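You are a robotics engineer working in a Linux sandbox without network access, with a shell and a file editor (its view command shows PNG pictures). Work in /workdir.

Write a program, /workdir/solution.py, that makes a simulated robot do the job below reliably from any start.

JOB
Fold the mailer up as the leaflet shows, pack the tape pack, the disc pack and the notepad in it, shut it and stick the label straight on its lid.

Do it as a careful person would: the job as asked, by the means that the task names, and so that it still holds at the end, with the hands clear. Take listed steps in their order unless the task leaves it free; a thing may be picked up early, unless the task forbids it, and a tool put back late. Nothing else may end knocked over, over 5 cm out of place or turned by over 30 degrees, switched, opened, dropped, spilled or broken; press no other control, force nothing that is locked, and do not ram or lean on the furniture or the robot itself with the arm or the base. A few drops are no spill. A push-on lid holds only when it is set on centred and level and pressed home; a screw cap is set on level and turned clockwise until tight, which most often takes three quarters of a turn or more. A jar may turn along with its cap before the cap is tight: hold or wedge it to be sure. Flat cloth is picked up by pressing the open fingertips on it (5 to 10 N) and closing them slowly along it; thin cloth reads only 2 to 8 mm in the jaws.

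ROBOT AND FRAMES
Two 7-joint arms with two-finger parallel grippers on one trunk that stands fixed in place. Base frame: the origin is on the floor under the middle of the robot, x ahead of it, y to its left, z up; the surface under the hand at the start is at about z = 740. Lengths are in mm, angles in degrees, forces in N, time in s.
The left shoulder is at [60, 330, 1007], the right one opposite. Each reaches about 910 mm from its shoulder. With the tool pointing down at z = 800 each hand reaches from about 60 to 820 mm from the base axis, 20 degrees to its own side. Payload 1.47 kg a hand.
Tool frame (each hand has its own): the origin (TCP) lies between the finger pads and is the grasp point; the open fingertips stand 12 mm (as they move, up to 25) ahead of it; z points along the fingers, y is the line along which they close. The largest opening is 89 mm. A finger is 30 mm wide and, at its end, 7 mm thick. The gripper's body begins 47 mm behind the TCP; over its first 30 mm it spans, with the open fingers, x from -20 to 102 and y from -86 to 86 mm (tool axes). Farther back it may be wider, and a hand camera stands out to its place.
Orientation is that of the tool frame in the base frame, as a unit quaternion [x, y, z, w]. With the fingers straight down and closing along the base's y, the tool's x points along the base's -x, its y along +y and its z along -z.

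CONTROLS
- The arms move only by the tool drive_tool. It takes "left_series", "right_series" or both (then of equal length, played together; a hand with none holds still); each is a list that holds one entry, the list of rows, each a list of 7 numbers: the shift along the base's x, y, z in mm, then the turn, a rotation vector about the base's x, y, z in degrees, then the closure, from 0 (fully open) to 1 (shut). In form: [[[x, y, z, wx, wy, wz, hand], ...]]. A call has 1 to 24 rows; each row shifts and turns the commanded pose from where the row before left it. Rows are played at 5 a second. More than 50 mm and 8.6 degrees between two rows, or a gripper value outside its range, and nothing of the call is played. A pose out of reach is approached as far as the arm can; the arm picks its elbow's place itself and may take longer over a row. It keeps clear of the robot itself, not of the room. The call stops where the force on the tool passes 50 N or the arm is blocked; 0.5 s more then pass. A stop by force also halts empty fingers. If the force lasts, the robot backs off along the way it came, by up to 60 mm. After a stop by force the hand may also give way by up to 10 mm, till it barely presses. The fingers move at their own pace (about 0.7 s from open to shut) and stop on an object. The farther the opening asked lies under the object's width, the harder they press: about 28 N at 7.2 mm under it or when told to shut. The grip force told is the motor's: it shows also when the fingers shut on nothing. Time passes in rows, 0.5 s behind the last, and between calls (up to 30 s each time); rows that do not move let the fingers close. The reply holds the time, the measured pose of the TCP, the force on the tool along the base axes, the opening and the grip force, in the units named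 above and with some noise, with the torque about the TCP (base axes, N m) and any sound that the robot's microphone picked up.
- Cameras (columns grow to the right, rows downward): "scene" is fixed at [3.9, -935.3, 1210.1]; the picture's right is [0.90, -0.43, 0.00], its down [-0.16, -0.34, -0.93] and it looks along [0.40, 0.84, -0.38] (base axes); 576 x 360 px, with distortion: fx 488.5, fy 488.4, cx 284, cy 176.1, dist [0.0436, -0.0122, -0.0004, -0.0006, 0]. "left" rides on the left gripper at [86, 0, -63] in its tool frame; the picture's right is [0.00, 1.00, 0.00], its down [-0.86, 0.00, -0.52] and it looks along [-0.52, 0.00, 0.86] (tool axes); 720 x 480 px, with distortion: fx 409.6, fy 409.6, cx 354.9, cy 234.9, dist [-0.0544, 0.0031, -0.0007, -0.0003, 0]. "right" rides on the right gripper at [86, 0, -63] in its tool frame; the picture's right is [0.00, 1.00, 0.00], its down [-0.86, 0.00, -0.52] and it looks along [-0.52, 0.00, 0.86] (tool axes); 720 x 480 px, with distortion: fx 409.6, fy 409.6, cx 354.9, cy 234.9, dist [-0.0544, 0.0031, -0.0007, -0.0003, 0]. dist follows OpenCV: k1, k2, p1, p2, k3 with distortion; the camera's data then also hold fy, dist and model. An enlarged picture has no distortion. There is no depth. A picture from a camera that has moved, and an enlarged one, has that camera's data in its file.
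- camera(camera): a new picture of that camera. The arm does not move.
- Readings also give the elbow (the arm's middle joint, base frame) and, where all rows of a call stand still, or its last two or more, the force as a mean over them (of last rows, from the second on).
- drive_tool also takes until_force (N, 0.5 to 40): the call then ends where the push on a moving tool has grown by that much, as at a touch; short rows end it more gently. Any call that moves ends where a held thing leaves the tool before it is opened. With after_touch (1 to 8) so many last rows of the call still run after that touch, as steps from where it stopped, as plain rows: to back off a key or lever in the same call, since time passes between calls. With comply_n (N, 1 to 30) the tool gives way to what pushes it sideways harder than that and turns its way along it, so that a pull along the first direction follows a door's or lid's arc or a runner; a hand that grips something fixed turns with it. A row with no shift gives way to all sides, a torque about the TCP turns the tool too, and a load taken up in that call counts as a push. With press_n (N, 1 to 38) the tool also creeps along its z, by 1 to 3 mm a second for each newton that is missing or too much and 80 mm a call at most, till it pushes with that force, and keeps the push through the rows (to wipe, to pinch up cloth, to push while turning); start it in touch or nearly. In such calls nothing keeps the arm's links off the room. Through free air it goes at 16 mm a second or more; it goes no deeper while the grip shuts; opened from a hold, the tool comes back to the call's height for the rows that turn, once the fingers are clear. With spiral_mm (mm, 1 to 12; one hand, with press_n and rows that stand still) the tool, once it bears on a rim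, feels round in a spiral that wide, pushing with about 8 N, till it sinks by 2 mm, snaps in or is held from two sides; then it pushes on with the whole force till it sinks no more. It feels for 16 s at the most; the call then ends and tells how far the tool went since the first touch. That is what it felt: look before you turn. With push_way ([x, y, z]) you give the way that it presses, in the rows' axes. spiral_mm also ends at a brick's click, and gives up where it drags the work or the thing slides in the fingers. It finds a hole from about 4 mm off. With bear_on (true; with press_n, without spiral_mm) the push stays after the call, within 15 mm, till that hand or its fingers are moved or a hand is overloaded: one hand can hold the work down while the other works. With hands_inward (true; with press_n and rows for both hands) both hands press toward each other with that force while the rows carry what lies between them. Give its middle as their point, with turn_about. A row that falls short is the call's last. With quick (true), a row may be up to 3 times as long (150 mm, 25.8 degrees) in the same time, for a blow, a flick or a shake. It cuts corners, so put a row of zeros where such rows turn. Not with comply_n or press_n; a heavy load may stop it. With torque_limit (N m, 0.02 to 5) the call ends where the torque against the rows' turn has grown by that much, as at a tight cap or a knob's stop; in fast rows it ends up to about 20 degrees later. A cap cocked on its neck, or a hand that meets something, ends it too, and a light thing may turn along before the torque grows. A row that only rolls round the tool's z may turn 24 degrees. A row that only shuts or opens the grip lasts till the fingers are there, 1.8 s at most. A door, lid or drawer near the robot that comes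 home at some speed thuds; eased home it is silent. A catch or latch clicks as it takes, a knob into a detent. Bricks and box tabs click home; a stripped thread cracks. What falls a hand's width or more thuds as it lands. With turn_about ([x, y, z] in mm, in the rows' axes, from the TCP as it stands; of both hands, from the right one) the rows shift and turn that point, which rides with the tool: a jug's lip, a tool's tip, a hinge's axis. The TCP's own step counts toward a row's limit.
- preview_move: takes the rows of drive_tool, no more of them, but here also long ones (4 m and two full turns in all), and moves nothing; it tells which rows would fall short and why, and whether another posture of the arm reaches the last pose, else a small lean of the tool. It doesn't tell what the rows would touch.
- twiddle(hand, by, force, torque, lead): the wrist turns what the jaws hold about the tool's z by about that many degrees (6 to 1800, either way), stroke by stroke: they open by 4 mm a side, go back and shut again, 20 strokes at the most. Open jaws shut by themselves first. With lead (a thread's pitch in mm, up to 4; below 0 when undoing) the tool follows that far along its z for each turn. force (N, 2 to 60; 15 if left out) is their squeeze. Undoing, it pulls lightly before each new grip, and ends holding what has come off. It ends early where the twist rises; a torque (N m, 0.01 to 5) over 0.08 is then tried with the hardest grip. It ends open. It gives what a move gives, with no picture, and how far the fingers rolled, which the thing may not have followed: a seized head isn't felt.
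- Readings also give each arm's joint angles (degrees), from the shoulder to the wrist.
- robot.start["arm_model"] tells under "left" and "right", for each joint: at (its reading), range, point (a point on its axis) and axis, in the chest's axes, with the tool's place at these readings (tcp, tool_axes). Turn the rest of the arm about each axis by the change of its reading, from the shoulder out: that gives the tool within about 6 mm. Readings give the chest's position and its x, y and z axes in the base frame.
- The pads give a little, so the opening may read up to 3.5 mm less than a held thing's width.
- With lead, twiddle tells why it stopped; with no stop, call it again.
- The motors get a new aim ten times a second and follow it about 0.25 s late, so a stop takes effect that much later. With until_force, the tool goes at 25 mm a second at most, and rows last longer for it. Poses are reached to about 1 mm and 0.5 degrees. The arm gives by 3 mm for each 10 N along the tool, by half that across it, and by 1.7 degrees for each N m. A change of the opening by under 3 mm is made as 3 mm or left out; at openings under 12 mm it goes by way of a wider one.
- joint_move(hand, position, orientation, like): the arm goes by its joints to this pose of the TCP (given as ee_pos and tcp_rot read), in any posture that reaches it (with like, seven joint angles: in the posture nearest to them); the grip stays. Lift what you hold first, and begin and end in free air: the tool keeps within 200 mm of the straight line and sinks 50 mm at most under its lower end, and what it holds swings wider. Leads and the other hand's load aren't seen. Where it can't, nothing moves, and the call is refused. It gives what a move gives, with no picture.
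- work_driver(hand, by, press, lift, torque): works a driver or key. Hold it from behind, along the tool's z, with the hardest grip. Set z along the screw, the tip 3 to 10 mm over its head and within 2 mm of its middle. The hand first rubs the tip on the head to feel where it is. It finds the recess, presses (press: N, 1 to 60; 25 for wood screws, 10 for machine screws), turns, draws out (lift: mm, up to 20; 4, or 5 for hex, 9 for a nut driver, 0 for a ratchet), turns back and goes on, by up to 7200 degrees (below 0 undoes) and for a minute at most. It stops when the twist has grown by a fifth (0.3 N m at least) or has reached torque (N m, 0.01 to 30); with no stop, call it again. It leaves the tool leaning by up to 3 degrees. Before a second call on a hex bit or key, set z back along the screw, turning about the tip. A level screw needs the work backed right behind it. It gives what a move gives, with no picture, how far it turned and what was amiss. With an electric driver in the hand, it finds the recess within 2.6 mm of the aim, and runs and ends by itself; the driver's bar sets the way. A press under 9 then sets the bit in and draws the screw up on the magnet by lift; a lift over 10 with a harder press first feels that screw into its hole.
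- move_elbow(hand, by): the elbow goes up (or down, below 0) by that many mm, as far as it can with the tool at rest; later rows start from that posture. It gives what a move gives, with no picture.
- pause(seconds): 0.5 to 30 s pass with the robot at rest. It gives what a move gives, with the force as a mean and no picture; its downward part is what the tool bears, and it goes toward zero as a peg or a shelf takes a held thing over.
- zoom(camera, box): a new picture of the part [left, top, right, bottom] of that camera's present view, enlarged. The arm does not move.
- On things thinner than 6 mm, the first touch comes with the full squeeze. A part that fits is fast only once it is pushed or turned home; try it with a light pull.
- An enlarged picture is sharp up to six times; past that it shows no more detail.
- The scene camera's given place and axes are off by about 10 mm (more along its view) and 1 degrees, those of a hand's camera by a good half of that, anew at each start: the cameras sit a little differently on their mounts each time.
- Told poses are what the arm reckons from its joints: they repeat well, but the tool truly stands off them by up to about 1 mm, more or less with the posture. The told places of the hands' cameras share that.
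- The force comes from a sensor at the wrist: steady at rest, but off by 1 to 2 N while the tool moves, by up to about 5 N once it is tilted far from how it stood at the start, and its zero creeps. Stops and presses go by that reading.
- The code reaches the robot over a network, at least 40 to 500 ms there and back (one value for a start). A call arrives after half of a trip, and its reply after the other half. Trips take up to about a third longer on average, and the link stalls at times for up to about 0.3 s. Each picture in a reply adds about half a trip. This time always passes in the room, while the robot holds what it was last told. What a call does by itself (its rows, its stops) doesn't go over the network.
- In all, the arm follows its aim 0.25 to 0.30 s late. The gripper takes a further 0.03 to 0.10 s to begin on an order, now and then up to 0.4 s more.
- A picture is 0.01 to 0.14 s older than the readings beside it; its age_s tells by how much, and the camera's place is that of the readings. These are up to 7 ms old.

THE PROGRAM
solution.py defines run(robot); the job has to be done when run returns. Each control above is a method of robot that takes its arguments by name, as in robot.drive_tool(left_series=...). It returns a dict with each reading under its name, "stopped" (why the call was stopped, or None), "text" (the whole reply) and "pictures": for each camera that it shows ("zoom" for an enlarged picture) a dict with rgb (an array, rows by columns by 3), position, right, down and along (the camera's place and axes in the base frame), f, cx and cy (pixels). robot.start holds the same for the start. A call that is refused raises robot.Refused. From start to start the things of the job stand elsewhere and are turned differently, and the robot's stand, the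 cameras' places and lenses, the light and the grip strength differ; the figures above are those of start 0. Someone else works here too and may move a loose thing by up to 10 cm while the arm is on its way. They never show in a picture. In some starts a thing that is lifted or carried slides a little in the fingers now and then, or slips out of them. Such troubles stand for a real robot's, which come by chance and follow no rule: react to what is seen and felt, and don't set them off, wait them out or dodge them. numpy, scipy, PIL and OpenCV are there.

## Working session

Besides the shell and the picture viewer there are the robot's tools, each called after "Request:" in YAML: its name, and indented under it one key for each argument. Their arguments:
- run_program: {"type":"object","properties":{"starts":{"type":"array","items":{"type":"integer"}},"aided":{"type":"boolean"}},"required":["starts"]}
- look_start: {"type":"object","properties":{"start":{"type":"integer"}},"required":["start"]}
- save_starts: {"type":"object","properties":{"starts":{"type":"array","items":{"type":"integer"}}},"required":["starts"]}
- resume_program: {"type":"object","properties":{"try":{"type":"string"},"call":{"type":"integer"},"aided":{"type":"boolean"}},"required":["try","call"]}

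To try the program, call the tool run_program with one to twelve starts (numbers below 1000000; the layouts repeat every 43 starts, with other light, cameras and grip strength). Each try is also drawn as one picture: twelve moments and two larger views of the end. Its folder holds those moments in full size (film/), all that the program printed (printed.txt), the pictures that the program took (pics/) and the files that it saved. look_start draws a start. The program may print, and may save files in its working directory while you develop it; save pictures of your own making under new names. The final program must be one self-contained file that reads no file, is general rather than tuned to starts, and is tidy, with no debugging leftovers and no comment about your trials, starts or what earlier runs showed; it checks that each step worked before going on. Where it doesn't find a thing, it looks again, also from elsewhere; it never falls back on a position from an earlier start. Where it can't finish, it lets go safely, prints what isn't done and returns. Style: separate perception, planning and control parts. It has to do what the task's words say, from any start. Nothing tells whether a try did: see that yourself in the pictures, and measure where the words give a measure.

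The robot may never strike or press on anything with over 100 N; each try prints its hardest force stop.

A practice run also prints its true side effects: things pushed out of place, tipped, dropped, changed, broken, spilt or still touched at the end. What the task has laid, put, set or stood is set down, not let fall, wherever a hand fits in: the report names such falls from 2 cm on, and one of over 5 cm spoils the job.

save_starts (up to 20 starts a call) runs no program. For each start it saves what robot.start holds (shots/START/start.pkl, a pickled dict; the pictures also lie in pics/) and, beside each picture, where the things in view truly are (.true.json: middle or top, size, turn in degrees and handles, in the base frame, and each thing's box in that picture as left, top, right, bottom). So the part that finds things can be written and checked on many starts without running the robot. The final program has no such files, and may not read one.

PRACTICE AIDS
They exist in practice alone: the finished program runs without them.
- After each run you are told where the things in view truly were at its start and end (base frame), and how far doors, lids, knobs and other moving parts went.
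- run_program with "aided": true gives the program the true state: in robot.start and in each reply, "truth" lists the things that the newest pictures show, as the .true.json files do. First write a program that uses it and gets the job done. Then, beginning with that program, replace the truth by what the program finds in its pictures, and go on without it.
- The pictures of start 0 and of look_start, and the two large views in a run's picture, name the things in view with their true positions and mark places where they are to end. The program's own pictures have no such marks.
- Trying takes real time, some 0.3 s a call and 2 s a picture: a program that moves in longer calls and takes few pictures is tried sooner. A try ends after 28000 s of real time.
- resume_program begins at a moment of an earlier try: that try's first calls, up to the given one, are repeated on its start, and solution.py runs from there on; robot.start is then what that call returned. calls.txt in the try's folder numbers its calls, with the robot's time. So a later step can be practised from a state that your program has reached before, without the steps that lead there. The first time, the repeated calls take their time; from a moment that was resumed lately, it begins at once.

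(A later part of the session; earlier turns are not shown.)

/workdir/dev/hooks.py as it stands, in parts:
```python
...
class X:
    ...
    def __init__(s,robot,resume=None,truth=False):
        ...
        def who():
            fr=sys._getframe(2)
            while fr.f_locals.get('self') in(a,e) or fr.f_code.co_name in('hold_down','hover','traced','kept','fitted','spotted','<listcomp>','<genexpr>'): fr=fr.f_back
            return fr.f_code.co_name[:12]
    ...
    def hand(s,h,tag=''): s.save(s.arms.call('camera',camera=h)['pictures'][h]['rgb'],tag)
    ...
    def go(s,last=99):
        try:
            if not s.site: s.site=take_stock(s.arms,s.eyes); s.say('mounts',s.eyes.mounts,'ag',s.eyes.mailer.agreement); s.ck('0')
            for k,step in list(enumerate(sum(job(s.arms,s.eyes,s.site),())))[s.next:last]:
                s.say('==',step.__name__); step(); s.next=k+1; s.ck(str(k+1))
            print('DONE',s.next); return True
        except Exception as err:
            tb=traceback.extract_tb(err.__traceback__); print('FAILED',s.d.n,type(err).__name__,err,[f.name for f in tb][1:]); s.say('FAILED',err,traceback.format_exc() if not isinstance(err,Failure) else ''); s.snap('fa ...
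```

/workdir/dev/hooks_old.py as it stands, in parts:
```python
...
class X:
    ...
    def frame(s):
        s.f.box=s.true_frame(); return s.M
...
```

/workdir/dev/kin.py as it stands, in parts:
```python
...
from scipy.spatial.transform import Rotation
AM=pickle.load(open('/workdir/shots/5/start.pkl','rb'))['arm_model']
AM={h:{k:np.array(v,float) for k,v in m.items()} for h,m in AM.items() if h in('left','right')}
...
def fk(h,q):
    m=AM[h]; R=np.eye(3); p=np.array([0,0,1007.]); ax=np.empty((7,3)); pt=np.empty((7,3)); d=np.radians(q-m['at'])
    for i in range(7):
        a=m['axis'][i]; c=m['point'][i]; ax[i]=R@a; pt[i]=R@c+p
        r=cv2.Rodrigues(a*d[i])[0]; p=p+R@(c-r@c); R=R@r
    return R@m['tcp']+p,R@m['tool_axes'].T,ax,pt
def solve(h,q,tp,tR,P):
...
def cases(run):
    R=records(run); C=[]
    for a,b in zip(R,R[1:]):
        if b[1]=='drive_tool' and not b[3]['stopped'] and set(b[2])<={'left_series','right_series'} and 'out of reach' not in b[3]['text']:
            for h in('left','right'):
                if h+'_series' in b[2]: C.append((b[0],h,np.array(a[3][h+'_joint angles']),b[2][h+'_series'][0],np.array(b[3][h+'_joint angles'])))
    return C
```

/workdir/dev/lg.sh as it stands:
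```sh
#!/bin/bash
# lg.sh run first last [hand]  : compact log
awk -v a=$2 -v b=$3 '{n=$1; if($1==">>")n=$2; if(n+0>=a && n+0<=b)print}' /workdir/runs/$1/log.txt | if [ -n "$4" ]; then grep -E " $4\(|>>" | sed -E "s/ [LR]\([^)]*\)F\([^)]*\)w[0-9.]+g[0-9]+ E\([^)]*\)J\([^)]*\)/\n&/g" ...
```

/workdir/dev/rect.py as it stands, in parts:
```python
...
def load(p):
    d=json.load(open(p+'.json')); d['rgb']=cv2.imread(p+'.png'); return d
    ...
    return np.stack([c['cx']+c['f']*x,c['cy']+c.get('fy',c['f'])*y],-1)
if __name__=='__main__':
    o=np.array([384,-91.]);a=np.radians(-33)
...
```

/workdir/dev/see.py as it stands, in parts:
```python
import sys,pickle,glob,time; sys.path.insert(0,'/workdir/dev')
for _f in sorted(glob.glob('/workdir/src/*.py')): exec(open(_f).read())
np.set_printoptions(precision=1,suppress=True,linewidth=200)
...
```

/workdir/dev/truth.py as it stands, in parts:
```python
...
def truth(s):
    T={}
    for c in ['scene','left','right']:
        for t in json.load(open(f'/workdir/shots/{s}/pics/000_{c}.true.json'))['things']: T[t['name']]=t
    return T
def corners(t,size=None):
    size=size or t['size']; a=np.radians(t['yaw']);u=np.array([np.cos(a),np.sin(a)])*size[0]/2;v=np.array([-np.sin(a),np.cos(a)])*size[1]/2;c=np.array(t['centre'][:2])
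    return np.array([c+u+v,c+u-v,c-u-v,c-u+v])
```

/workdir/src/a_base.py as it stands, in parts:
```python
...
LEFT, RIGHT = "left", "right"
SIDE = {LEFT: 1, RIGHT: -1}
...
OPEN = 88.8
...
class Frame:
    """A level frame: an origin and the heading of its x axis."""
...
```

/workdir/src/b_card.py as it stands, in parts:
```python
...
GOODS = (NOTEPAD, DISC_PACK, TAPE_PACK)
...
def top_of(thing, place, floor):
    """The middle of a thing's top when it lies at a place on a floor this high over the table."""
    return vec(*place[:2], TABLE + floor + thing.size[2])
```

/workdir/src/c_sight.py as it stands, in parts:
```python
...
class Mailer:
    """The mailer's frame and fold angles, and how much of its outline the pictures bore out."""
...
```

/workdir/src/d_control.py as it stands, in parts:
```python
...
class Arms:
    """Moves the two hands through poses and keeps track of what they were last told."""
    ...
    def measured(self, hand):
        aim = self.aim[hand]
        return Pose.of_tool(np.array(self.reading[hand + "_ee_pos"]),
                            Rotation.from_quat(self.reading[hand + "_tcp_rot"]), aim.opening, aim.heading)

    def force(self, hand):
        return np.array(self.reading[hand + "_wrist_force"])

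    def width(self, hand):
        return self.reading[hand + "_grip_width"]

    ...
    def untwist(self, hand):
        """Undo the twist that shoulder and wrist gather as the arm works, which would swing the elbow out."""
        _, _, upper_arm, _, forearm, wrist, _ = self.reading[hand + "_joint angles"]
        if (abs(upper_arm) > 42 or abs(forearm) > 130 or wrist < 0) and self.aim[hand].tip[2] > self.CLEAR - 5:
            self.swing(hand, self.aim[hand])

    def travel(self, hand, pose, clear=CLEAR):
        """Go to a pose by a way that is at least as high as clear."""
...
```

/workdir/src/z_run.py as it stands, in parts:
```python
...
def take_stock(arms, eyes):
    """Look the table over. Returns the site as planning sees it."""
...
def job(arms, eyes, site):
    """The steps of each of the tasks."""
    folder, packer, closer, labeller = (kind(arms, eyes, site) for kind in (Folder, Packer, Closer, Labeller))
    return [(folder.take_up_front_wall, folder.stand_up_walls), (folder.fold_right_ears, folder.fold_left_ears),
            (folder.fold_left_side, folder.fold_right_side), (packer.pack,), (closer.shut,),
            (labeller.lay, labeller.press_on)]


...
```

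```bash
cd /workdir; cat dev/truth.py dev/layouts.py | head -60; python3 - <<'E'
import cv2,numpy as np,glob
ims=[cv2.resize(cv2.imread(glob.glob(f'shots/{n}/pics/*scene.png')[0]),None,fx=1.25,fy=1.25) for n in (15,22)]
cv2.imwrite('v/m.png',np.hstack(ims))
E
```

```text
import json,numpy as np
def truth(s):
    T={}
    for c in ['scene','left','right']:
        for t in json.load(open(f'/workdir/shots/{s}/pics/000_{c}.true.json'))['things']: T[t['name']]=t
    return T
def corners(t,size=None):
    size=size or t['size']; a=np.radians(t['yaw']);u=np.array([np.cos(a),np.sin(a)])*size[0]/2;v=np.array([-np.sin(a),np.cos(a)])*size[1]/2;c=np.array(t['centre'][:2])
    return np.array([c+u+v,c+u-v,c-u-v,c-u+v])
import sys; sys.path.insert(0,'/workdir/dev')
from lib import *
from rect import proj
outs=[]
k=0.2
for s in range(43):
    st=pickle.load(open(f'shots/{s}/start.pkl','rb'))
    T={}
    for c in ['scene','left','right']:
        for t in json.load(open(f'shots/{s}/pics/000_{c}.true.json'))['things']: T[t['name']]=t
    Y,X=np.meshgrid(np.arange(650,-700,-1/k),np.arange(1080,80,-1/k))
    P=np.stack([X,Y,X*0+741],-1)
    c=st['pictures']['scene']; uv=proj(c,P).astype(np.float32)
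    out=np.ascontiguousarray(cv2.remap(c['rgb'],uv[...,0],uv[...,1],cv2.INTER_AREA)[...,::-1])
    f=lambda p:(int((650-p[1])*k),int((1080-p[0])*k))
    for n,t in T.items():
        if 'size' in t and 'centre' in t:
            a=np.radians(t['yaw']);u=A(np.cos(a),np.sin(a))*t['size'][0]/2;v=A(-np.sin(a),np.cos(a))*t['size'][1]/2;c0=A(*t['centre'][:2])
            cv2.polylines(out,[np.array([f(c0+u+v),f(c0+u-v),f(c0-u-v),f(c0-u+v)])],True,(255,255,0),1)
    for x in (200,800): cv2.line(out,f((x,650)),f((x,-700)),(0,255,0),1)
    cv2.putText(out,str(s),(3,15),0,.5,(255,255,255),2)
    outs.append(out)
    if 'label feeder' in T and s<12: print(s,T['label feeder'],T['label']['centre'],T['label']['yaw'])
while len(outs)%7: outs.append(outs[0]*0)
cv2.imwrite('v/lay.png',np.vstack([np.hstack(outs[i:i+7]) for i in range(0,len(outs),7)]))
```

View /workdir/v/m.png

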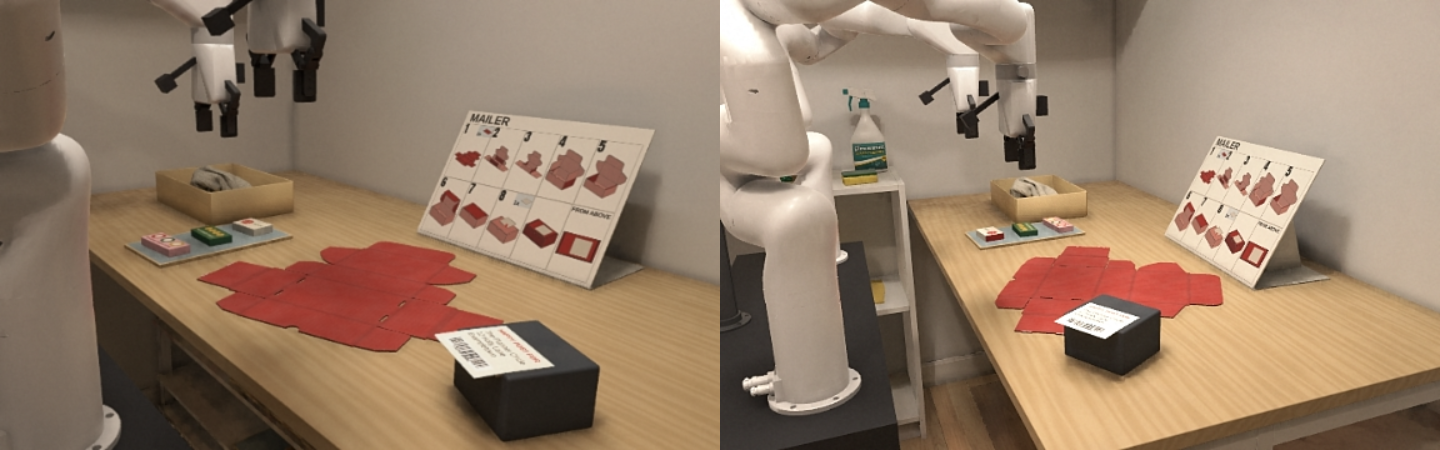

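```bash
cd /workdir; cat > dev/t1.py <<'E'
import pickle,numpy as np,sys
sys.path.insert(0,'dev'); from truth import *
np.set_printoptions(precision=0,suppress=True,linewidth=200)
def pt(s,u,v,z):
    c=pickle.load(open(f'shots/{s}/start.pkl','rb'))['pictures']['scene']
    r=np.array(c['right'])*(u/1.25-c['cx'])/c['f']+np.array(c['down'])*(v/1.25-c['cy'])/c['f']+c['along']
    return np.array(c['position'])+r*(z-c['position'][2])/r[2]
print('15 corner',pt(15,297,175,740),'left front',pt(15,92,192,740),'tub',pt(15,225,222,740))
print('22 corner',pt(22,1115-720,182,740),'left front',pt(22,908-720,200,740),'shelf',pt(22,903-720,183,868),pt(22,835-720,190,868),'bottle',pt(22,868-720,172,868))
for s in range(43):
    T=truth(s); g=lambda n:np.array(T[n]['centre'][:2]) if n in T else '-'
    print(s,g('mailer'),'%.0f'%(T['mailer']['yaw']+90),'board',g('goods board'),'tub',g('plywood tub'),'label',g('label'),'%.0f'%(T['label']['yaw']+90) if 'label' in T else '','sp',g('sponge'))
print(set(n for s in range(43) for n in truth(s) if 'mailer' not in n))
E
python3 dev/t1.py
```

```text
15 corner [1043.  701.  740.] left front [442. 866. 740.] tub [582. 328. 740.]
22 corner [1084.  841.  740.] left front [316. 825. 740.] shelf [275. 492. 868.] [ 98. 466. 868.] bottle [193. 694. 868.]
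0 [384. -91.] -33 board [373. 288.] tub - label [ 271. -452.] -25 sp -
1 [ 487. -132.] -12 board [554. 234.] tub - label [ 397. -486.] 18 sp -
2 [ 331. -155.] -10 board - tub - label [ 366. -468.] -17 sp -
3 [ 389. -164.] 30 board [402. 235.] tub - label [ 345. -534.] 17 sp -
4 [543. -29.] -21 board [484. 389.] tub - label [ 501. -437.] 20 sp -
5 [ 486. -121.] -3 board [520. 284.] tub - label [ 393. -451.] -26 sp -
6 [386. -85.] -13 board [419. 290.] tub - label [ 377. -443.] -12 sp -
7 [559. -56.] 8 board - tub - label [ 534. -423.] -19 sp -
8 [ 474. -205.] -10 board [476. 174.] tub - label [ 425. -569.] -12 sp -
9 [345. -67.] -9 board [386. 336.] tub - label [ 335. -440.] 26 sp -
10 [ 461. -155.] -4 board [440. 195.] tub - label [ 443. -549.] 4 sp -
11 [356. -39.] -26 board [392. 339.] tub - label [ 258. -399.] -8 sp -
12 [359. -32.] 20 board [450. 350.] tub - label [ 441. -392.] -16 sp -
13 [ 348. -174.] 5 board [462. 186.] tub - label [ 347. -544.] -37 sp -
14 [ 440. -104.] -44 board [388. 243.] tub - label [ 404. -469.] -30 sp -
15 [ 517. -209.] 22 board [490. 188.] tub - label [ 453. -561.] -23 sp -
16 [349. -86.] 24 board [382. 254.] tub - label [ 263. -345.] -15 sp -
17 [518. -71.] -30 board [462. 295.] tub - label [ 473. -413.] 7 sp -
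18 [511. -35.] -13 board [552. 343.] tub - label [ 512. -397.] 16 sp -
19 [509. -59.] -21 board [535. 333.] tub - label [ 539. -392.] 6 sp -
20 [ 407. -138.] 28 board [418. 239.] tub - label [ 434. -459.] 7 sp -
21 [462. -11.] 28 board [573. 338.] tub - label [ 381. -377.] 4 sp -
22 [567. -62.] -32 board [583. 337.] tub - label [ 479. -413.] 29 sp -
23 [470. -27.] 29 board - tub - label [ 383. -402.] 9 sp [130. 688.]
24 [395. -53.] 10 board [455. 289.] tub - label [ 408. -418.] 0 sp -
25 [398. -43.] -17 board - tub - label [ 369. -386.] -12 sp -
26 [ 346. -105.] -10 board [406. 290.] tub - label [ 356. -460.] 3 sp -
27 [374. -43.] 7 board [405. 340.] tub - label [ 342. -416.] 13 sp -
28 [394. -74.] -29 board [423. 289.] tub - label [ 345. -400.] -20 sp -
29 [ 351. -157.] 32 board [414. 241.] tub - label [ 306. -452.] -25 sp -
30 [ 459. -111.] 8 board [502. 244.] tub - label [ 359. -534.] 26 sp -
31 [484. -40.] 2 board - tub - label [ 353. -404.] -33 sp -
32 [436. -67.] 24 board [445. 340.] tub - label [ 331. -408.] 32 sp -
33 [424. -73.] -38 board [547. 289.] tub - label [ 368. -459.] -24 sp -
34 [400. -21.] 11 board [412. 336.] tub - label [ 294. -399.] -3 sp -
35 [449. -31.] 36 board [460. 324.] tub - label [ 312. -352.] -15 sp -
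36 [461.   4.] -7 board [466. 368.] tub - label [ 422. -345.] -32 sp -
37 [ 367. -143.] 7 board [373. 230.] tub - label [ 309. -459.] -10 sp -
38 [388. -76.] 32 board [385. 281.] tub - label [ 279. -464.] -35 sp -
39 [363.   7.] 2 board [407. 386.] tub - label [ 263. -344.] 16 sp -
40 [375. -20.] -5 board [452. 331.] tub - label [ 446. -373.] 22 sp -
41 [407. -55.] 2 board - tub - label [ 370. -405.] -12 sp -
42 [ 408. -129.] -12 board [439. 240.] tub - label [ 420. -492.] -6 sp -
{'tape pack', 'label', 'label feeder', 'goods board', 'notepad', 'disc pack', 'cream t-shirt', 'sponge'}
```

```bash
cd /workdir; W=150 dev/lg.sh 059_start79 318 333; W=150 dev/lg.sh 059_start65 336 358 | grep " R("
```

```text
318 SEE shut ag 0.83 err [0.3 1.1] 0.0 moved 0,0 lid 116/91
319 find R(-42,-316,300)F(1,0,1)w86.8g0 E(6,-301,1298)J(-18,-22,12,124,4,77,50)  
320 find R(-42,-318,220)F(1,0,1)w86.8g0 E(17,-304,1300)J(-18,-19,12,135,5,64,49)  
321 SPOT find label (array([-0.2, -1. ]), '0.5')
322 approach R(-42,-318,220)F(1,0,1)w17.6g0 E(17,-304,1300)J(-18,-19,12,135,5,64,49)  
324 approach R(-141,-329,248)F(1,1,1)w17.6g0 E(89,-192,1269)J(-97,-38,14,176,72,112,-55)  
325 approach R(-141,-328,138)F(1,1,1)w17.6g0 E(71,-392,1298)J(-96,2,19,171,70,89,-83)  
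326 GLIMPSE (array([-1.5,  0. ]), '-1.0')
327 approach R(-142,-328,78)F(1,0,1)w17.6g0 E(57,-493,1256)J(-97,24,19,165,69,77,-94)  
328 peel R(-111,-310,76)F(1,0,1)w17.6g0 E(73,-500,1251)J(-93,26,24,165,78,75,-96)  
329 peel R(-112,-311,77)F(-2,0,2)w0.4g23 E(73,-501,1251)J(-93,26,24,165,79,75,-97)  
330 peel R(-92,-313,117)F(1,0,1)w0.4g23 E(83,-432,1285)J(-91,11,30,169,85,82,-88)  
331 peel R(-94,-312,177)F(1,1,0)w0.4g24 E(73,-309,1304)J(-79,-13,18,174,86,92,-72)  
   >> 332 right hand out of reach, approached as far as the arm can: row 2 (row 2: the arm would meet the robot's body; short by 9.0 mm and 1.0 degree
332 fetch R(-89,-285,176)F(1,0,1)w0.4g23 E(54,-295,1303)J(-65,-16,11,176,89,89,-69)  
336 approach* R(-12,-435,248)F(1,0,0)w17.7g0 E(292,-463,1137)J(-21,58,-51,73,73,154,-63)  
337 approach R(-12,-435,138)F(1,1,0)w17.7g0 E(308,-476,1082)J(-23,68,-47,71,72,147,-72)  
339 approach R(-12,-434,78)F(1,1,0)w17.7g0 E(311,-485,1046)J(-24,75,-46,67,73,144,-74)  
340 peel R(-15,-399,77)F(1,0,1)w17.7g0 E(324,-455,1066)J(-18,71,-46,77,71,141,-78)  
341 peel R(-15,-401,76)F(1,0,2)w0.3g20 E(323,-456,1065)J(-18,72,-46,77,71,141,-78)  
342 peel R(-3,-384,116)F(1,1,0)w0.3g20 E(324,-437,1094)J(-14,66,-48,82,72,142,-75)  
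343 peel R(-4,-385,177)F(1,0,1)w0.3g20 E(313,-430,1127)J(-13,59,-50,84,71,146,-71)  
344 fetch R(-39,-49,175)F(0,1,1)w0.3g20 E(106,-353,1300)J(71,-4,-76,161,106,77,-72)  
345 fetch R(-37,-49,148)F(1,1,1)w0.3g19 E(153,-243,1276)J(66,20,-70,161,115,99,-72)  
349 lay R(-53,-57,89)F(0,0,1)w0.3g19 E(143,-233,1276)J(72,20,-72,161,114,86,-65)  
353 lay R(-53,-57,97)F(1,1,1)w13.9g0 E(134,-248,1284)J(76,17,-76,162,111,83,-65)  
354 lay R(-81,-85,96)F(1,0,1)w13.9g0 E(124,-274,1292)J(79,13,-87,166,104,82,-68)  
356 lay R(-93,-112,185)F(1,1,1)w13.9g0 E(41,-161,1251)J(110,41,-130,170,95,103,-47)  
357 lay R(-94,-112,301)F(1,1,1)w13.9g0 E(-11,-116,1201)J(115,58,-149,165,89,113,-24)  
358 lay* R(-93,-112,300)F(1,1,1)w13.9g0 E(-91,-233,1244)J(-31,-47,8,165,79,86,-23)  
```

```bash
cd /workdir; cat > dev/fake.py <<'E'
"""kinematic dry run of the job: fake.py [layouts] ; prints posture problems per step"""
import sys,glob,pickle; sys.path.insert(0,'/workdir/dev')
for _f in sorted(glob.glob('/workdir/src/*.py')): exec(open(_f).read())
import kin,truth as TR
np.set_printoptions(precision=0,suppress=True,linewidth=200)
class Fake:
    class Refused(Exception): pass
    def __init__(s,start):
        s.q={h:np.array(start[h+'_joint angles']) for h in SIDE}; s.cmd={h:kin.fk(h,s.q[h])[:2] for h in SIDE}; s.w={h:OPEN for h in SIDE}
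        s.start={**s.read(),'arm_model':start['arm_model']}; s.bad={}; s.trace=False; s.rows=0
    def read(s,text=''):
        r=dict(text=text,stopped=None)
        for h in SIDE:
            p,R,_,_=kin.fk(h,s.q[h]); r.update({h+'_ee_pos':p,h+'_tcp_rot':Rotation.from_matrix(R).as_quat(),h+'_wrist_force':np.zeros(3),h+'_grip_width':s.w[h]+3,h+'_joint angles':s.q[h]})
        return r
    def who(s):
        f=sys._getframe(2)
        while not(isinstance(f.f_locals.get('self'),Work) or f.f_code.co_name in('take_stock','run1')) or f.f_code.co_name in('hover','hold_down','<listcomp>'): f=f.f_back
        return f.f_code.co_name[:14]
    def note(s,h,who,e=0,a=0):
        q=s.q[h]; p,R,ax,pt=kin.fk(h,q); lo,hi=kin.AM[h]['range'].T; m=np.minimum(q-lo,hi-q); el=pt[3]
        P=np.array([p-R[:,2]*d for d in(0,80,160,247)]+[p+R@[100,0,-75]]); col=min(np.hypot(P[:,0]-60,abs(P[:,1])-330)+np.maximum(P[:,2]-1100,0))
        for k,v in(('miss',e+2*a-1.5),('lim%d'%(m.argmin()+1),6-m.min()),('j6',-q[5]-8),('elbow',min(SIDE[h]*el[1]-400,1190-el[2])-(0 if h==LEFT else 150)),('col',195-col),('j3',abs(q[2])-85)):
            if v>0: s.bad[who,h[0].upper(),k]=max(v,s.bad.get((who,h[0].upper(),k),0))
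    def drive_tool(s,**k):
        who=s.who(); text=''
        for h in SIDE:
            for r in k.get(h+'_series',[[]])[0]:
                s.rows+=1; p,R=s.cmd[h]; n=2 if np.linalg.norm(r[:3])>12 or np.linalg.norm(r[3:6])>3 else 1
                for _ in range(n):
                    p=p+np.array(r[:3])/n; R=cv2.Rodrigues(np.radians(r[3:6])/n)[0]@R; s.q[h],e,a,_=kin.solve(h,s.q[h],p,R,{})
                s.cmd[h]=p,R; s.w[h]=OPEN*(1-r[6]); s.note(h,who,e,a)
            if h+'_series' in k:
                s.cmd[h]=kin.fk(h,s.q[h])[:2]
                if s.trace: print(who,h[0],s.cmd[h][0],s.q[h],kin.fk(h,s.q[h])[3][3])
        return s.read()
    def joint_move(s,hand,position,orientation,like):
        R=Rotation.from_quat(orientation).as_matrix(); q,e,a,_=kin.solve(hand,np.clip(like,*kin.AM[hand]['range'].T),np.array(position),R,{'n':40})
        if e+a>2: s.bad[s.who(),hand[0].upper(),'refused']=1; raise s.Refused
        if np.linalg.norm(position-s.cmd[hand][0])<5:
            dev=max(np.linalg.norm(kin.fk(hand,s.q[hand]+(q-s.q[hand])*t)[0]-position) for t in(.25,.5,.75))
            if dev>45: s.bad[s.who(),hand[0].upper(),'sweep']=dev
        s.q[hand]=q; s.cmd[hand]=np.array(position),R; s.note(hand,s.who())
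        if s.trace: print(s.who()+'*',hand[0],s.cmd[hand][0],q,kin.fk(hand,q)[3][3])
        return s.read()
    def move_elbow(s,hand,by): return s.read()
    def pause(s,seconds): return s.read()
class Blind(Eyes):
    def view(s,hand,pose=None,clear=Arms.CLEAR):
        if pose: s.arms.travel(hand,pose,clear)
        return type('V',(),dict(hand=hand))()
    def fit_mailer(s,view,free=(),headings=()):
        f=dict(s.mailer.folds)
        if 'back' in free and f['back']<88: f['back']=73 if 'right back ear' in f else 81
        if f.get('lid')==86: f['lid']=91
        return Mailer(s.mailer.frame,f,1)
    def spot(s,view,thing,near,radius,floors):
        s.places[thing.name]=Frame(s.true[thing.name].origin,s.true[thing.name].heading) if floors[0]!=75 or radius!=60 else Frame(near,s.mailer.frame.heading-90); return s.places[thing.name]
    def confirm(s,view,thing,*r): return s.places[thing.name]
    def glimpse(s,view,thing,frame,*r): return frame
def run1(n,trace=False,edit=None):
    global find_blank,fit_outline,taken_places
    T=TR.truth(n); m=T['mailer']; M=Mailer(Frame((*m['centre'][:2],740),m['yaw']+90),{},1)
    find_blank=lambda v:M; fit_outline=lambda *a,**k:(M,{h:0 for h in SIDE})
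    b=T.get('goods board') or dict(centre=[m['centre'][0]+30,m['centre'][1]+360,744],yaw=90,size=[170,320,8])
    def taken_places(views,frame,half,pitch):
        im=np.zeros((2*half+1,)*2,np.uint8); lx=m['centre'][0]+400
        for P in(TR.corners(b),np.array([(lx,m['centre'][1]+200),(lx,m['centre'][1]-200),(lx+150,m['centre'][1]-200),(lx+150,m['centre'][1]+200)])): cv2.fillConvexPoly(im,((P-frame.origin[:2])/pitch+half).astype(np.int32),1)
        return im>0
    r=Fake(pickle.load(open(f'/workdir/shots/{n}/start.pkl','rb'))); a=Arms(r); a.clicks=99; e=Blind(a); r.trace=trace
    e.true={t.name:Frame(top_of(t,T[t.name]['centre'] if t.name in T else np.array(b['centre'])+(100*k-100,0,0),8),T[t.name]['yaw'] if t.name in T else 90) for k,t in enumerate(GOODS)}
    e.true['label']=Frame(T['label']['centre'],T['label']['yaw']); places=[]
    if edit: edit(e)
    try:
        for step in sum(job(a,e,take_stock(a,e)),()):
            step(); p='%.0f,%.0f,%.0f'%(*e.mailer.frame.origin[:2],e.mailer.frame.heading)
            if p not in places: places.append(p)
    except Failure as f: places.append(str(f))
    return n,' '.join(places),r.bad,r.rows
if __name__=='__main__':
    from multiprocessing import Pool
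    ns=[int(x) for x in sys.argv[1:] if x!='t'] or range(43)
    res=[run1(ns[0],True)] if 't' in sys.argv else Pool(2).map(run1,ns,1); S={}
    for n,p,bad,rows in res:
        if len(res)<8: print(n,p,rows)
        for k,v in bad.items(): S.setdefault(k,[]).append((v,n))
    for k,v in sorted(S.items()): print(*k,len(v),' '.join('%d:%.0f'%(n,x) for x,n in sorted(v)[::-1][:7]))
    pickle.dump(res,open('/workdir/v/fake.pkl','wb'))
E
export OMP_NUM_THREADS=1 OPENBLAS_NUM_THREADS=1; time python3 dev/fake.py 15 7 36 20
```

```text
15 430,-175,0 450,-175,0 450,-215,0 470,-130,0 2191
7 430,-100,0 520,-55,0 450,-100,0 470,-70,0 2179
36 430,-10,0 520,10,-8 510,-25,4 470,-40,0 2176
20 430,-120,0 460,-110,4 430,-140,4 470,-85,0 2199
approach R col 1 36:13
approach R j3 1 36:42
approach R lim4 1 36:5
carry L j3 1 20:36
carry L lim1 1 20:2
crease_flap_an R j3 2 20:40 7:33
crease_flap_an R sweep 2 7:137 20:106
crease_wing R j3 2 20:41 7:8
crease_wing R j6 1 7:1
fetch R col 1 36:10
fetch R j3 1 36:23
fetch R lim4 1 36:2
fold_ear L j3 1 20:33
fold_ear L j6 1 15:40
fold_ear L lim5 2 15:5 20:0
fold_left_side L j3 1 20:35
fold_left_side L lim1 1 20:3
fold_right_sid L j3 1 20:34
fold_right_sid L sweep 1 20:70
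lay R j3 1 36:29
lock_side L j3 1 20:35
lock_side L lim1 1 20:4
overfold_back_ L col 1 36:9
peel R col 1 36:12
peel R j3 1 36:41
peel R lim4 1 36:1
press_on L sweep 1 15:82
raise_side L j3 1 20:58
raise_side L j6 1 15:65
raise_side L lim7 1 36:1
raise_side L sweep 2 15:213 20:174
roll_side L j3 1 20:43
roll_side L lim1 1 20:6
roll_side L miss 1 20:2
take_stock L sweep 1 15:55
real	0m5.546s
user	0m10.287s
sys	0m0.198s
```

```bash
cd /workdir
export OMP_NUM_THREADS=1 OPENBLAS_NUM_THREADS=1; sed -i 's/abs(upper_arm) > 42/abs(upper_arm - 10) > 15/' src/d_control.py; time python3 dev/fake.py
```

```text
approach R col 5 16:59 35:14 36:13 11:9 31:5
approach R elbow 1 30:19
approach R j3 1 36:42
approach R lim4 1 36:5
break_back_cre R j3 1 13:17
carry R lim4 1 2:2
crease_flap_an L j3 1 7:25
crease_flap_an L sweep 1 7:100
crease_flap_an R j3 18 34:41 42:39 29:39 3:38 37:38 23:35 10:35
crease_flap_an R sweep 18 33:138 24:137 26:135 28:134 20:132 25:131 23:131
crease_wing R j3 18 8:42 13:42 15:41 10:41 34:41 3:39 37:39
crease_wing R j6 6 33:1 24:1 26:1 28:1 25:1 23:1
fetch R col 7 16:45 38:19 36:10 11:8 35:8 31:6 0:5
fetch R j3 3 36:23 30:6 22:2
fetch R lim4 4 38:2 36:2 31:2 16:1
lay R j3 4 22:62 3:62 30:59 36:29
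lay R sweep 3 22:159 30:157 3:147
leave_wall R lim7 3 8:3 13:1 15:0
lies_inside L j3 1 7:44
lift_front_wal L elbow 1 4:1
lift_front_wal L lim2 1 4:6
lift_front_wal L lim4 1 4:6
lift_front_wal L lim7 2 29:6 3:6
lift_front_wal L miss 4 4:490 3:21 22:7 29:2
lift_front_wal L sweep 1 29:55
lift_front_wal R col 2 13:11 29:0
lift_front_wal R lim4 6 29:6 2:6 13:6 37:4 3:2 16:0
lift_front_wal R miss 1 29:15
overfold_back_ L col 20 40:48 9:28 16:26 12:23 39:19 11:17 26:15
overfold_back_ L lim4 1 40:0
overfold_back_ L lim5 1 16:5
overfold_front R j3 1 13:52
peel R col 6 16:58 11:18 35:16 36:12 39:11 31:5
peel R elbow 1 30:13
peel R j3 1 36:41
peel R lim4 1 36:1
pick L elbow 7 9:87 2:68 27:30 39:26 11:16 0:13 25:2
pick L j3 1 7:46
pick L lim4 1 0:1
pry_front_wall R col 1 13:11
pry_front_wall R lim4 6 29:6 2:6 13:5 37:4 3:1 16:0
put L elbow 6 9:86 2:67 27:27 39:22 11:12 0:8
put L j3 1 7:60
raise_side L j3 4 10:35 15:31 13:31 8:29
raise_side L lim7 3 40:6 32:1 12:0
raise_side L sweep 4 10:94 13:87 15:87 8:83
scoop_front_wa R col 1 13:1
scoop_front_wa R lim4 4 29:5 2:5 13:4 37:3
take_up_front_ L lim4 1 4:6
take_up_front_ L miss 1 4:300
take_wall R lim7 4 8:5 13:4 15:3 10:2
real	1m3.322s
user	2m2.317s
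sys	0m0.649s
```

```bash
cd /workdir; export OMP_NUM_THREADS=1 OPENBLAS_NUM_THREADS=1; for n in 4 3 29; do python3 dev/fake.py $n t | grep -E "^(lift_front|pry)" | head -14; echo; done;  python3 dev/fake.py 9 t | grep -E "^(pick|put)" | awk '{print}' | tail -28 | head -18
```

```text
lift_front_wal r [ 499. -134. 1052.] [  10.    0.   14.  103.   -0.   77. -136.] [ 109. -308. 1300.]
lift_front_wal r [ 420.  -12. 1064.] [ 18.  -2.  25. 104.  -5.  75. -24.] [  87. -298. 1302.]
lift_front_wal* r [ 420.  -12. 1064.] [ 34.  -2.  10. 104.  -5.  75. -24.] [  89. -300. 1302.]
lift_front_wal r [420. -12. 923.] [ 34.   3.  10. 122.  -7.  53. -21.] [ 111. -285. 1297.]
lift_front_wal l [ 525.  -17. 1061.] [ 11.  41.  27.  51.  13. 105.  60.] [ 277.  262. 1199.]
lift_front_wal* l [ 525.  -17. 1061.] [ 20.  39.  10.  50.  23. 107.  56.] [ 268.  246. 1202.]
lift_front_wal l [583. -63. 828.] [24. 65.  9. 42. 20. 90. 49.] [ 320.  208. 1083.]
lift_front_wal l [583. -63. 828.] [24. 65.  9. 42. 20. 90. 49.] [ 320.  208. 1083.]
lift_front_wal r [420. -12. 923.] [ 34.   3.  10. 122.  -7.  53. -21.] [ 111. -285. 1297.]
lift_front_wal l [583. -63. 818.] [24. 66.  9. 43. 20. 88. 49.] [ 321.  207. 1081.]
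lift_front_wal r [420. -12. 813.] [ 34.  14.   9. 128. -13.  36. -16.] [ 156. -254. 1278.]
lift_front_wal l [583. -63. 778.] [24. 68.  9. 44. 20. 85. 47.] [ 324.  205. 1066.]
lift_front_wal r [420. -12. 773.] [ 35.  20.   7. 128. -16.  30. -13.] [ 176. -240. 1266.]
lift_front_wal r [420. -12. 761.] [ 36.  21.   7. 128. -17.  29. -13.] [ 183. -235. 1261.]

lift_front_wal r [ 340. -208. 1052.] [   6.  -35.   13.  133.    7.   81. -145.] [ -68. -332. 1276.]
lift_front_wal r [ 298. -249. 1064.] [  -4.  -53.   13.  142.   13.   85. -116.] [-140. -304. 1226.]
lift_front_wal r [ 298. -249.  923.] [  -1.  -53.   18.  165.   19.   62. -117.] [-143. -309. 1224.]
lift_front_wal l [ 444.  -40. 1063.] [-19.   6.  57. 101.  18.  68.  64.] [ 133.  308. 1295.]
lift_front_wal l [ 443. -156. 1061.] [  3.  23.  50.  88.   9.  61. 120.] [ 204.  283. 1263.]
lift_front_wal* l [ 443. -156. 1061.] [ 35.  17.  10.  87.  26.  65. 110.] [ 165.  246. 1272.]
lift_front_wal l [ 443. -156.  828.] [ 34.  31.  13. 105.  35.  36.  92.] [ 215.  210. 1231.]
lift_front_wal l [ 443. -156.  828.] [ 34.  31.  13. 105.  35.  36.  92.] [ 215.  210. 1231.]
lift_front_wal r [ 298. -249.  923.] [  -1.  -53.   18.  165.   19.   62. -117.] [-143. -309. 1224.]
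lift_front_wal l [ 443. -156.  818.] [ 34.  32.  13. 105.  35.  35.  92.] [ 219.  207. 1227.]
lift_front_wal r [ 298. -249.  813.] [   2.  -34.   24.  176.   26.   33. -119.] [ -65. -312. 1276.]
lift_front_wal l [ 443. -155.  778.] [ 34.  37.  14. 104.  37.  31.  88.] [ 234.  198. 1209.]
lift_front_wal r [ 298. -249.  773.] [   3.  -20.   25.  177.   30.   18. -121.] [   4. -310. 1299.]
lift_front_wal r [ 298. -249.  761.] [   3.  -15.   25.  176.   31.   13. -122.] [  29. -310. 1302.]

lift_front_wal r [ 301. -199. 1052.] [  10.  -42.   13.  137.    9.   84. -141.] [ -98. -346. 1259.]
lift_front_wal r [ 263. -245. 1064.] [  -1.  -60.   12.  144.   13.   89. -116.] [-166. -316. 1200.]
lift_front_wal r [ 263. -245.  923.] [   3.  -63.   18.  169.   19.   69. -117.] [-179. -325. 1184.]
lift_front_wal l [ 415.  -18. 1063.] [-33.  -9.  63. 109.  32.  72.  51.] [  67.  279. 1300.]
lift_front_wal l [ 405. -147. 1061.] [-11.  18.  65.  99.  10.  56. 123.] [ 177.  304. 1279.]
lift_front_wal* l [ 405. -147. 1061.] [ 36.   9.  10.  98.  28.  60. 112.] [ 133.  265. 1288.]
lift_front_wal l [ 405. -147.  828.] [ 36.  26.  14. 114.  40.  31.  92.] [ 192.  218. 1249.]
lift_front_wal l [ 405. -147.  828.] [ 36.  26.  14. 114.  40.  31.  92.] [ 192.  218. 1249.]
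lift_front_wal r [ 263. -245.  923.] [   3.  -63.   18.  169.   19.   69. -117.] [-179. -325. 1184.]
lift_front_wal l [ 405. -147.  818.] [ 36.  27.  14. 114.  40.  30.  91.] [ 197.  215. 1245.]
lift_front_wal r [ 265. -244.  815.] [   8.  -46.   25.  181.   29.   40. -118.] [-120. -332. 1244.]
lift_front_wal l [ 405. -147.  778.] [ 35.  32.  15. 113.  43.  25.  87.] [ 214.  204. 1228.]
lift_front_wal r [ 272. -237.  780.] [   9.  -30.   28.  181.   36.   22. -122.] [ -46. -322. 1285.]
lift_front_wal r [ 269. -240.  765.] [   9.  -23.   29.  181.   41.   16. -124.] [ -16. -316. 1294.]

pick l [386. 332. 887.] [ 33. -24. -27. 152. -26.  54. -71.] [   8.  393. 1293.]
pick l [386. 332. 811.] [ 34. -11. -31. 157. -28.  36. -69.] [  64.  360. 1303.]
pick l [386. 332. 796.] [ 34.  -8. -32. 157. -27.  32. -69.] [  78.  351. 1303.]
pick l [386. 332. 776.] [ 34.  -3. -32. 158. -27.  27. -69.] [  99.  337. 1302.]
pick l [386. 332. 776.] [ 34.  -3. -32. 158. -27.  27. -69.] [  99.  337. 1302.]
pick l [385. 332. 806.] [ 34. -10. -31. 157. -28.  35. -69.] [  68.  357. 1303.]
put l [462. -70. 873.] [  63.   20.  -17.  110.   -2.   44. -132.] [ 142.  204. 1264.]
put l [470. -70. 797.] [  61.   29.  -16.  111.    1.   34. -133.] [ 163.  173. 1238.]
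put l [470. -70. 783.] [  61.   31.  -16.  111.    1.   32. -133.] [ 167.  168. 1232.]
put l [470. -70. 783.] [  61.   31.  -16.  111.    1.   32. -133.] [ 167.  168. 1232.]
put l [462. -70. 851.] [  63.   23.  -17.  111.   -1.   41. -132.] [ 146.  196. 1258.]
put l [406.  10. 891.] [  65.    2.  -20.  131.  -10.   41. -128.] [ 100.  285. 1299.]
pick l [286. 337. 947.] [ 60. -77. -43. 156. -42.  94. -44.] [ -48.  587. 1113.]
pick l [286. 337. 889.] [ 57. -77. -52. 164. -51.  87. -44.] [ -58.  586. 1103.]
pick l [286. 337. 812.] [ 55. -73. -70. 170. -67.  76. -43.] [ -57.  583. 1111.]
pick l [286. 337. 798.] [ 56. -71. -74. 171. -71.  74. -42.] [ -52.  584. 1115.]
pick l [286. 337. 777.] [ 57. -69. -80. 171. -77.  71. -40.] [ -43.  585. 1120.]
pick l [286. 337. 777.] [ 57. -69. -80. 171. -77.  71. -40.] [ -43.  585. 1120.]
```

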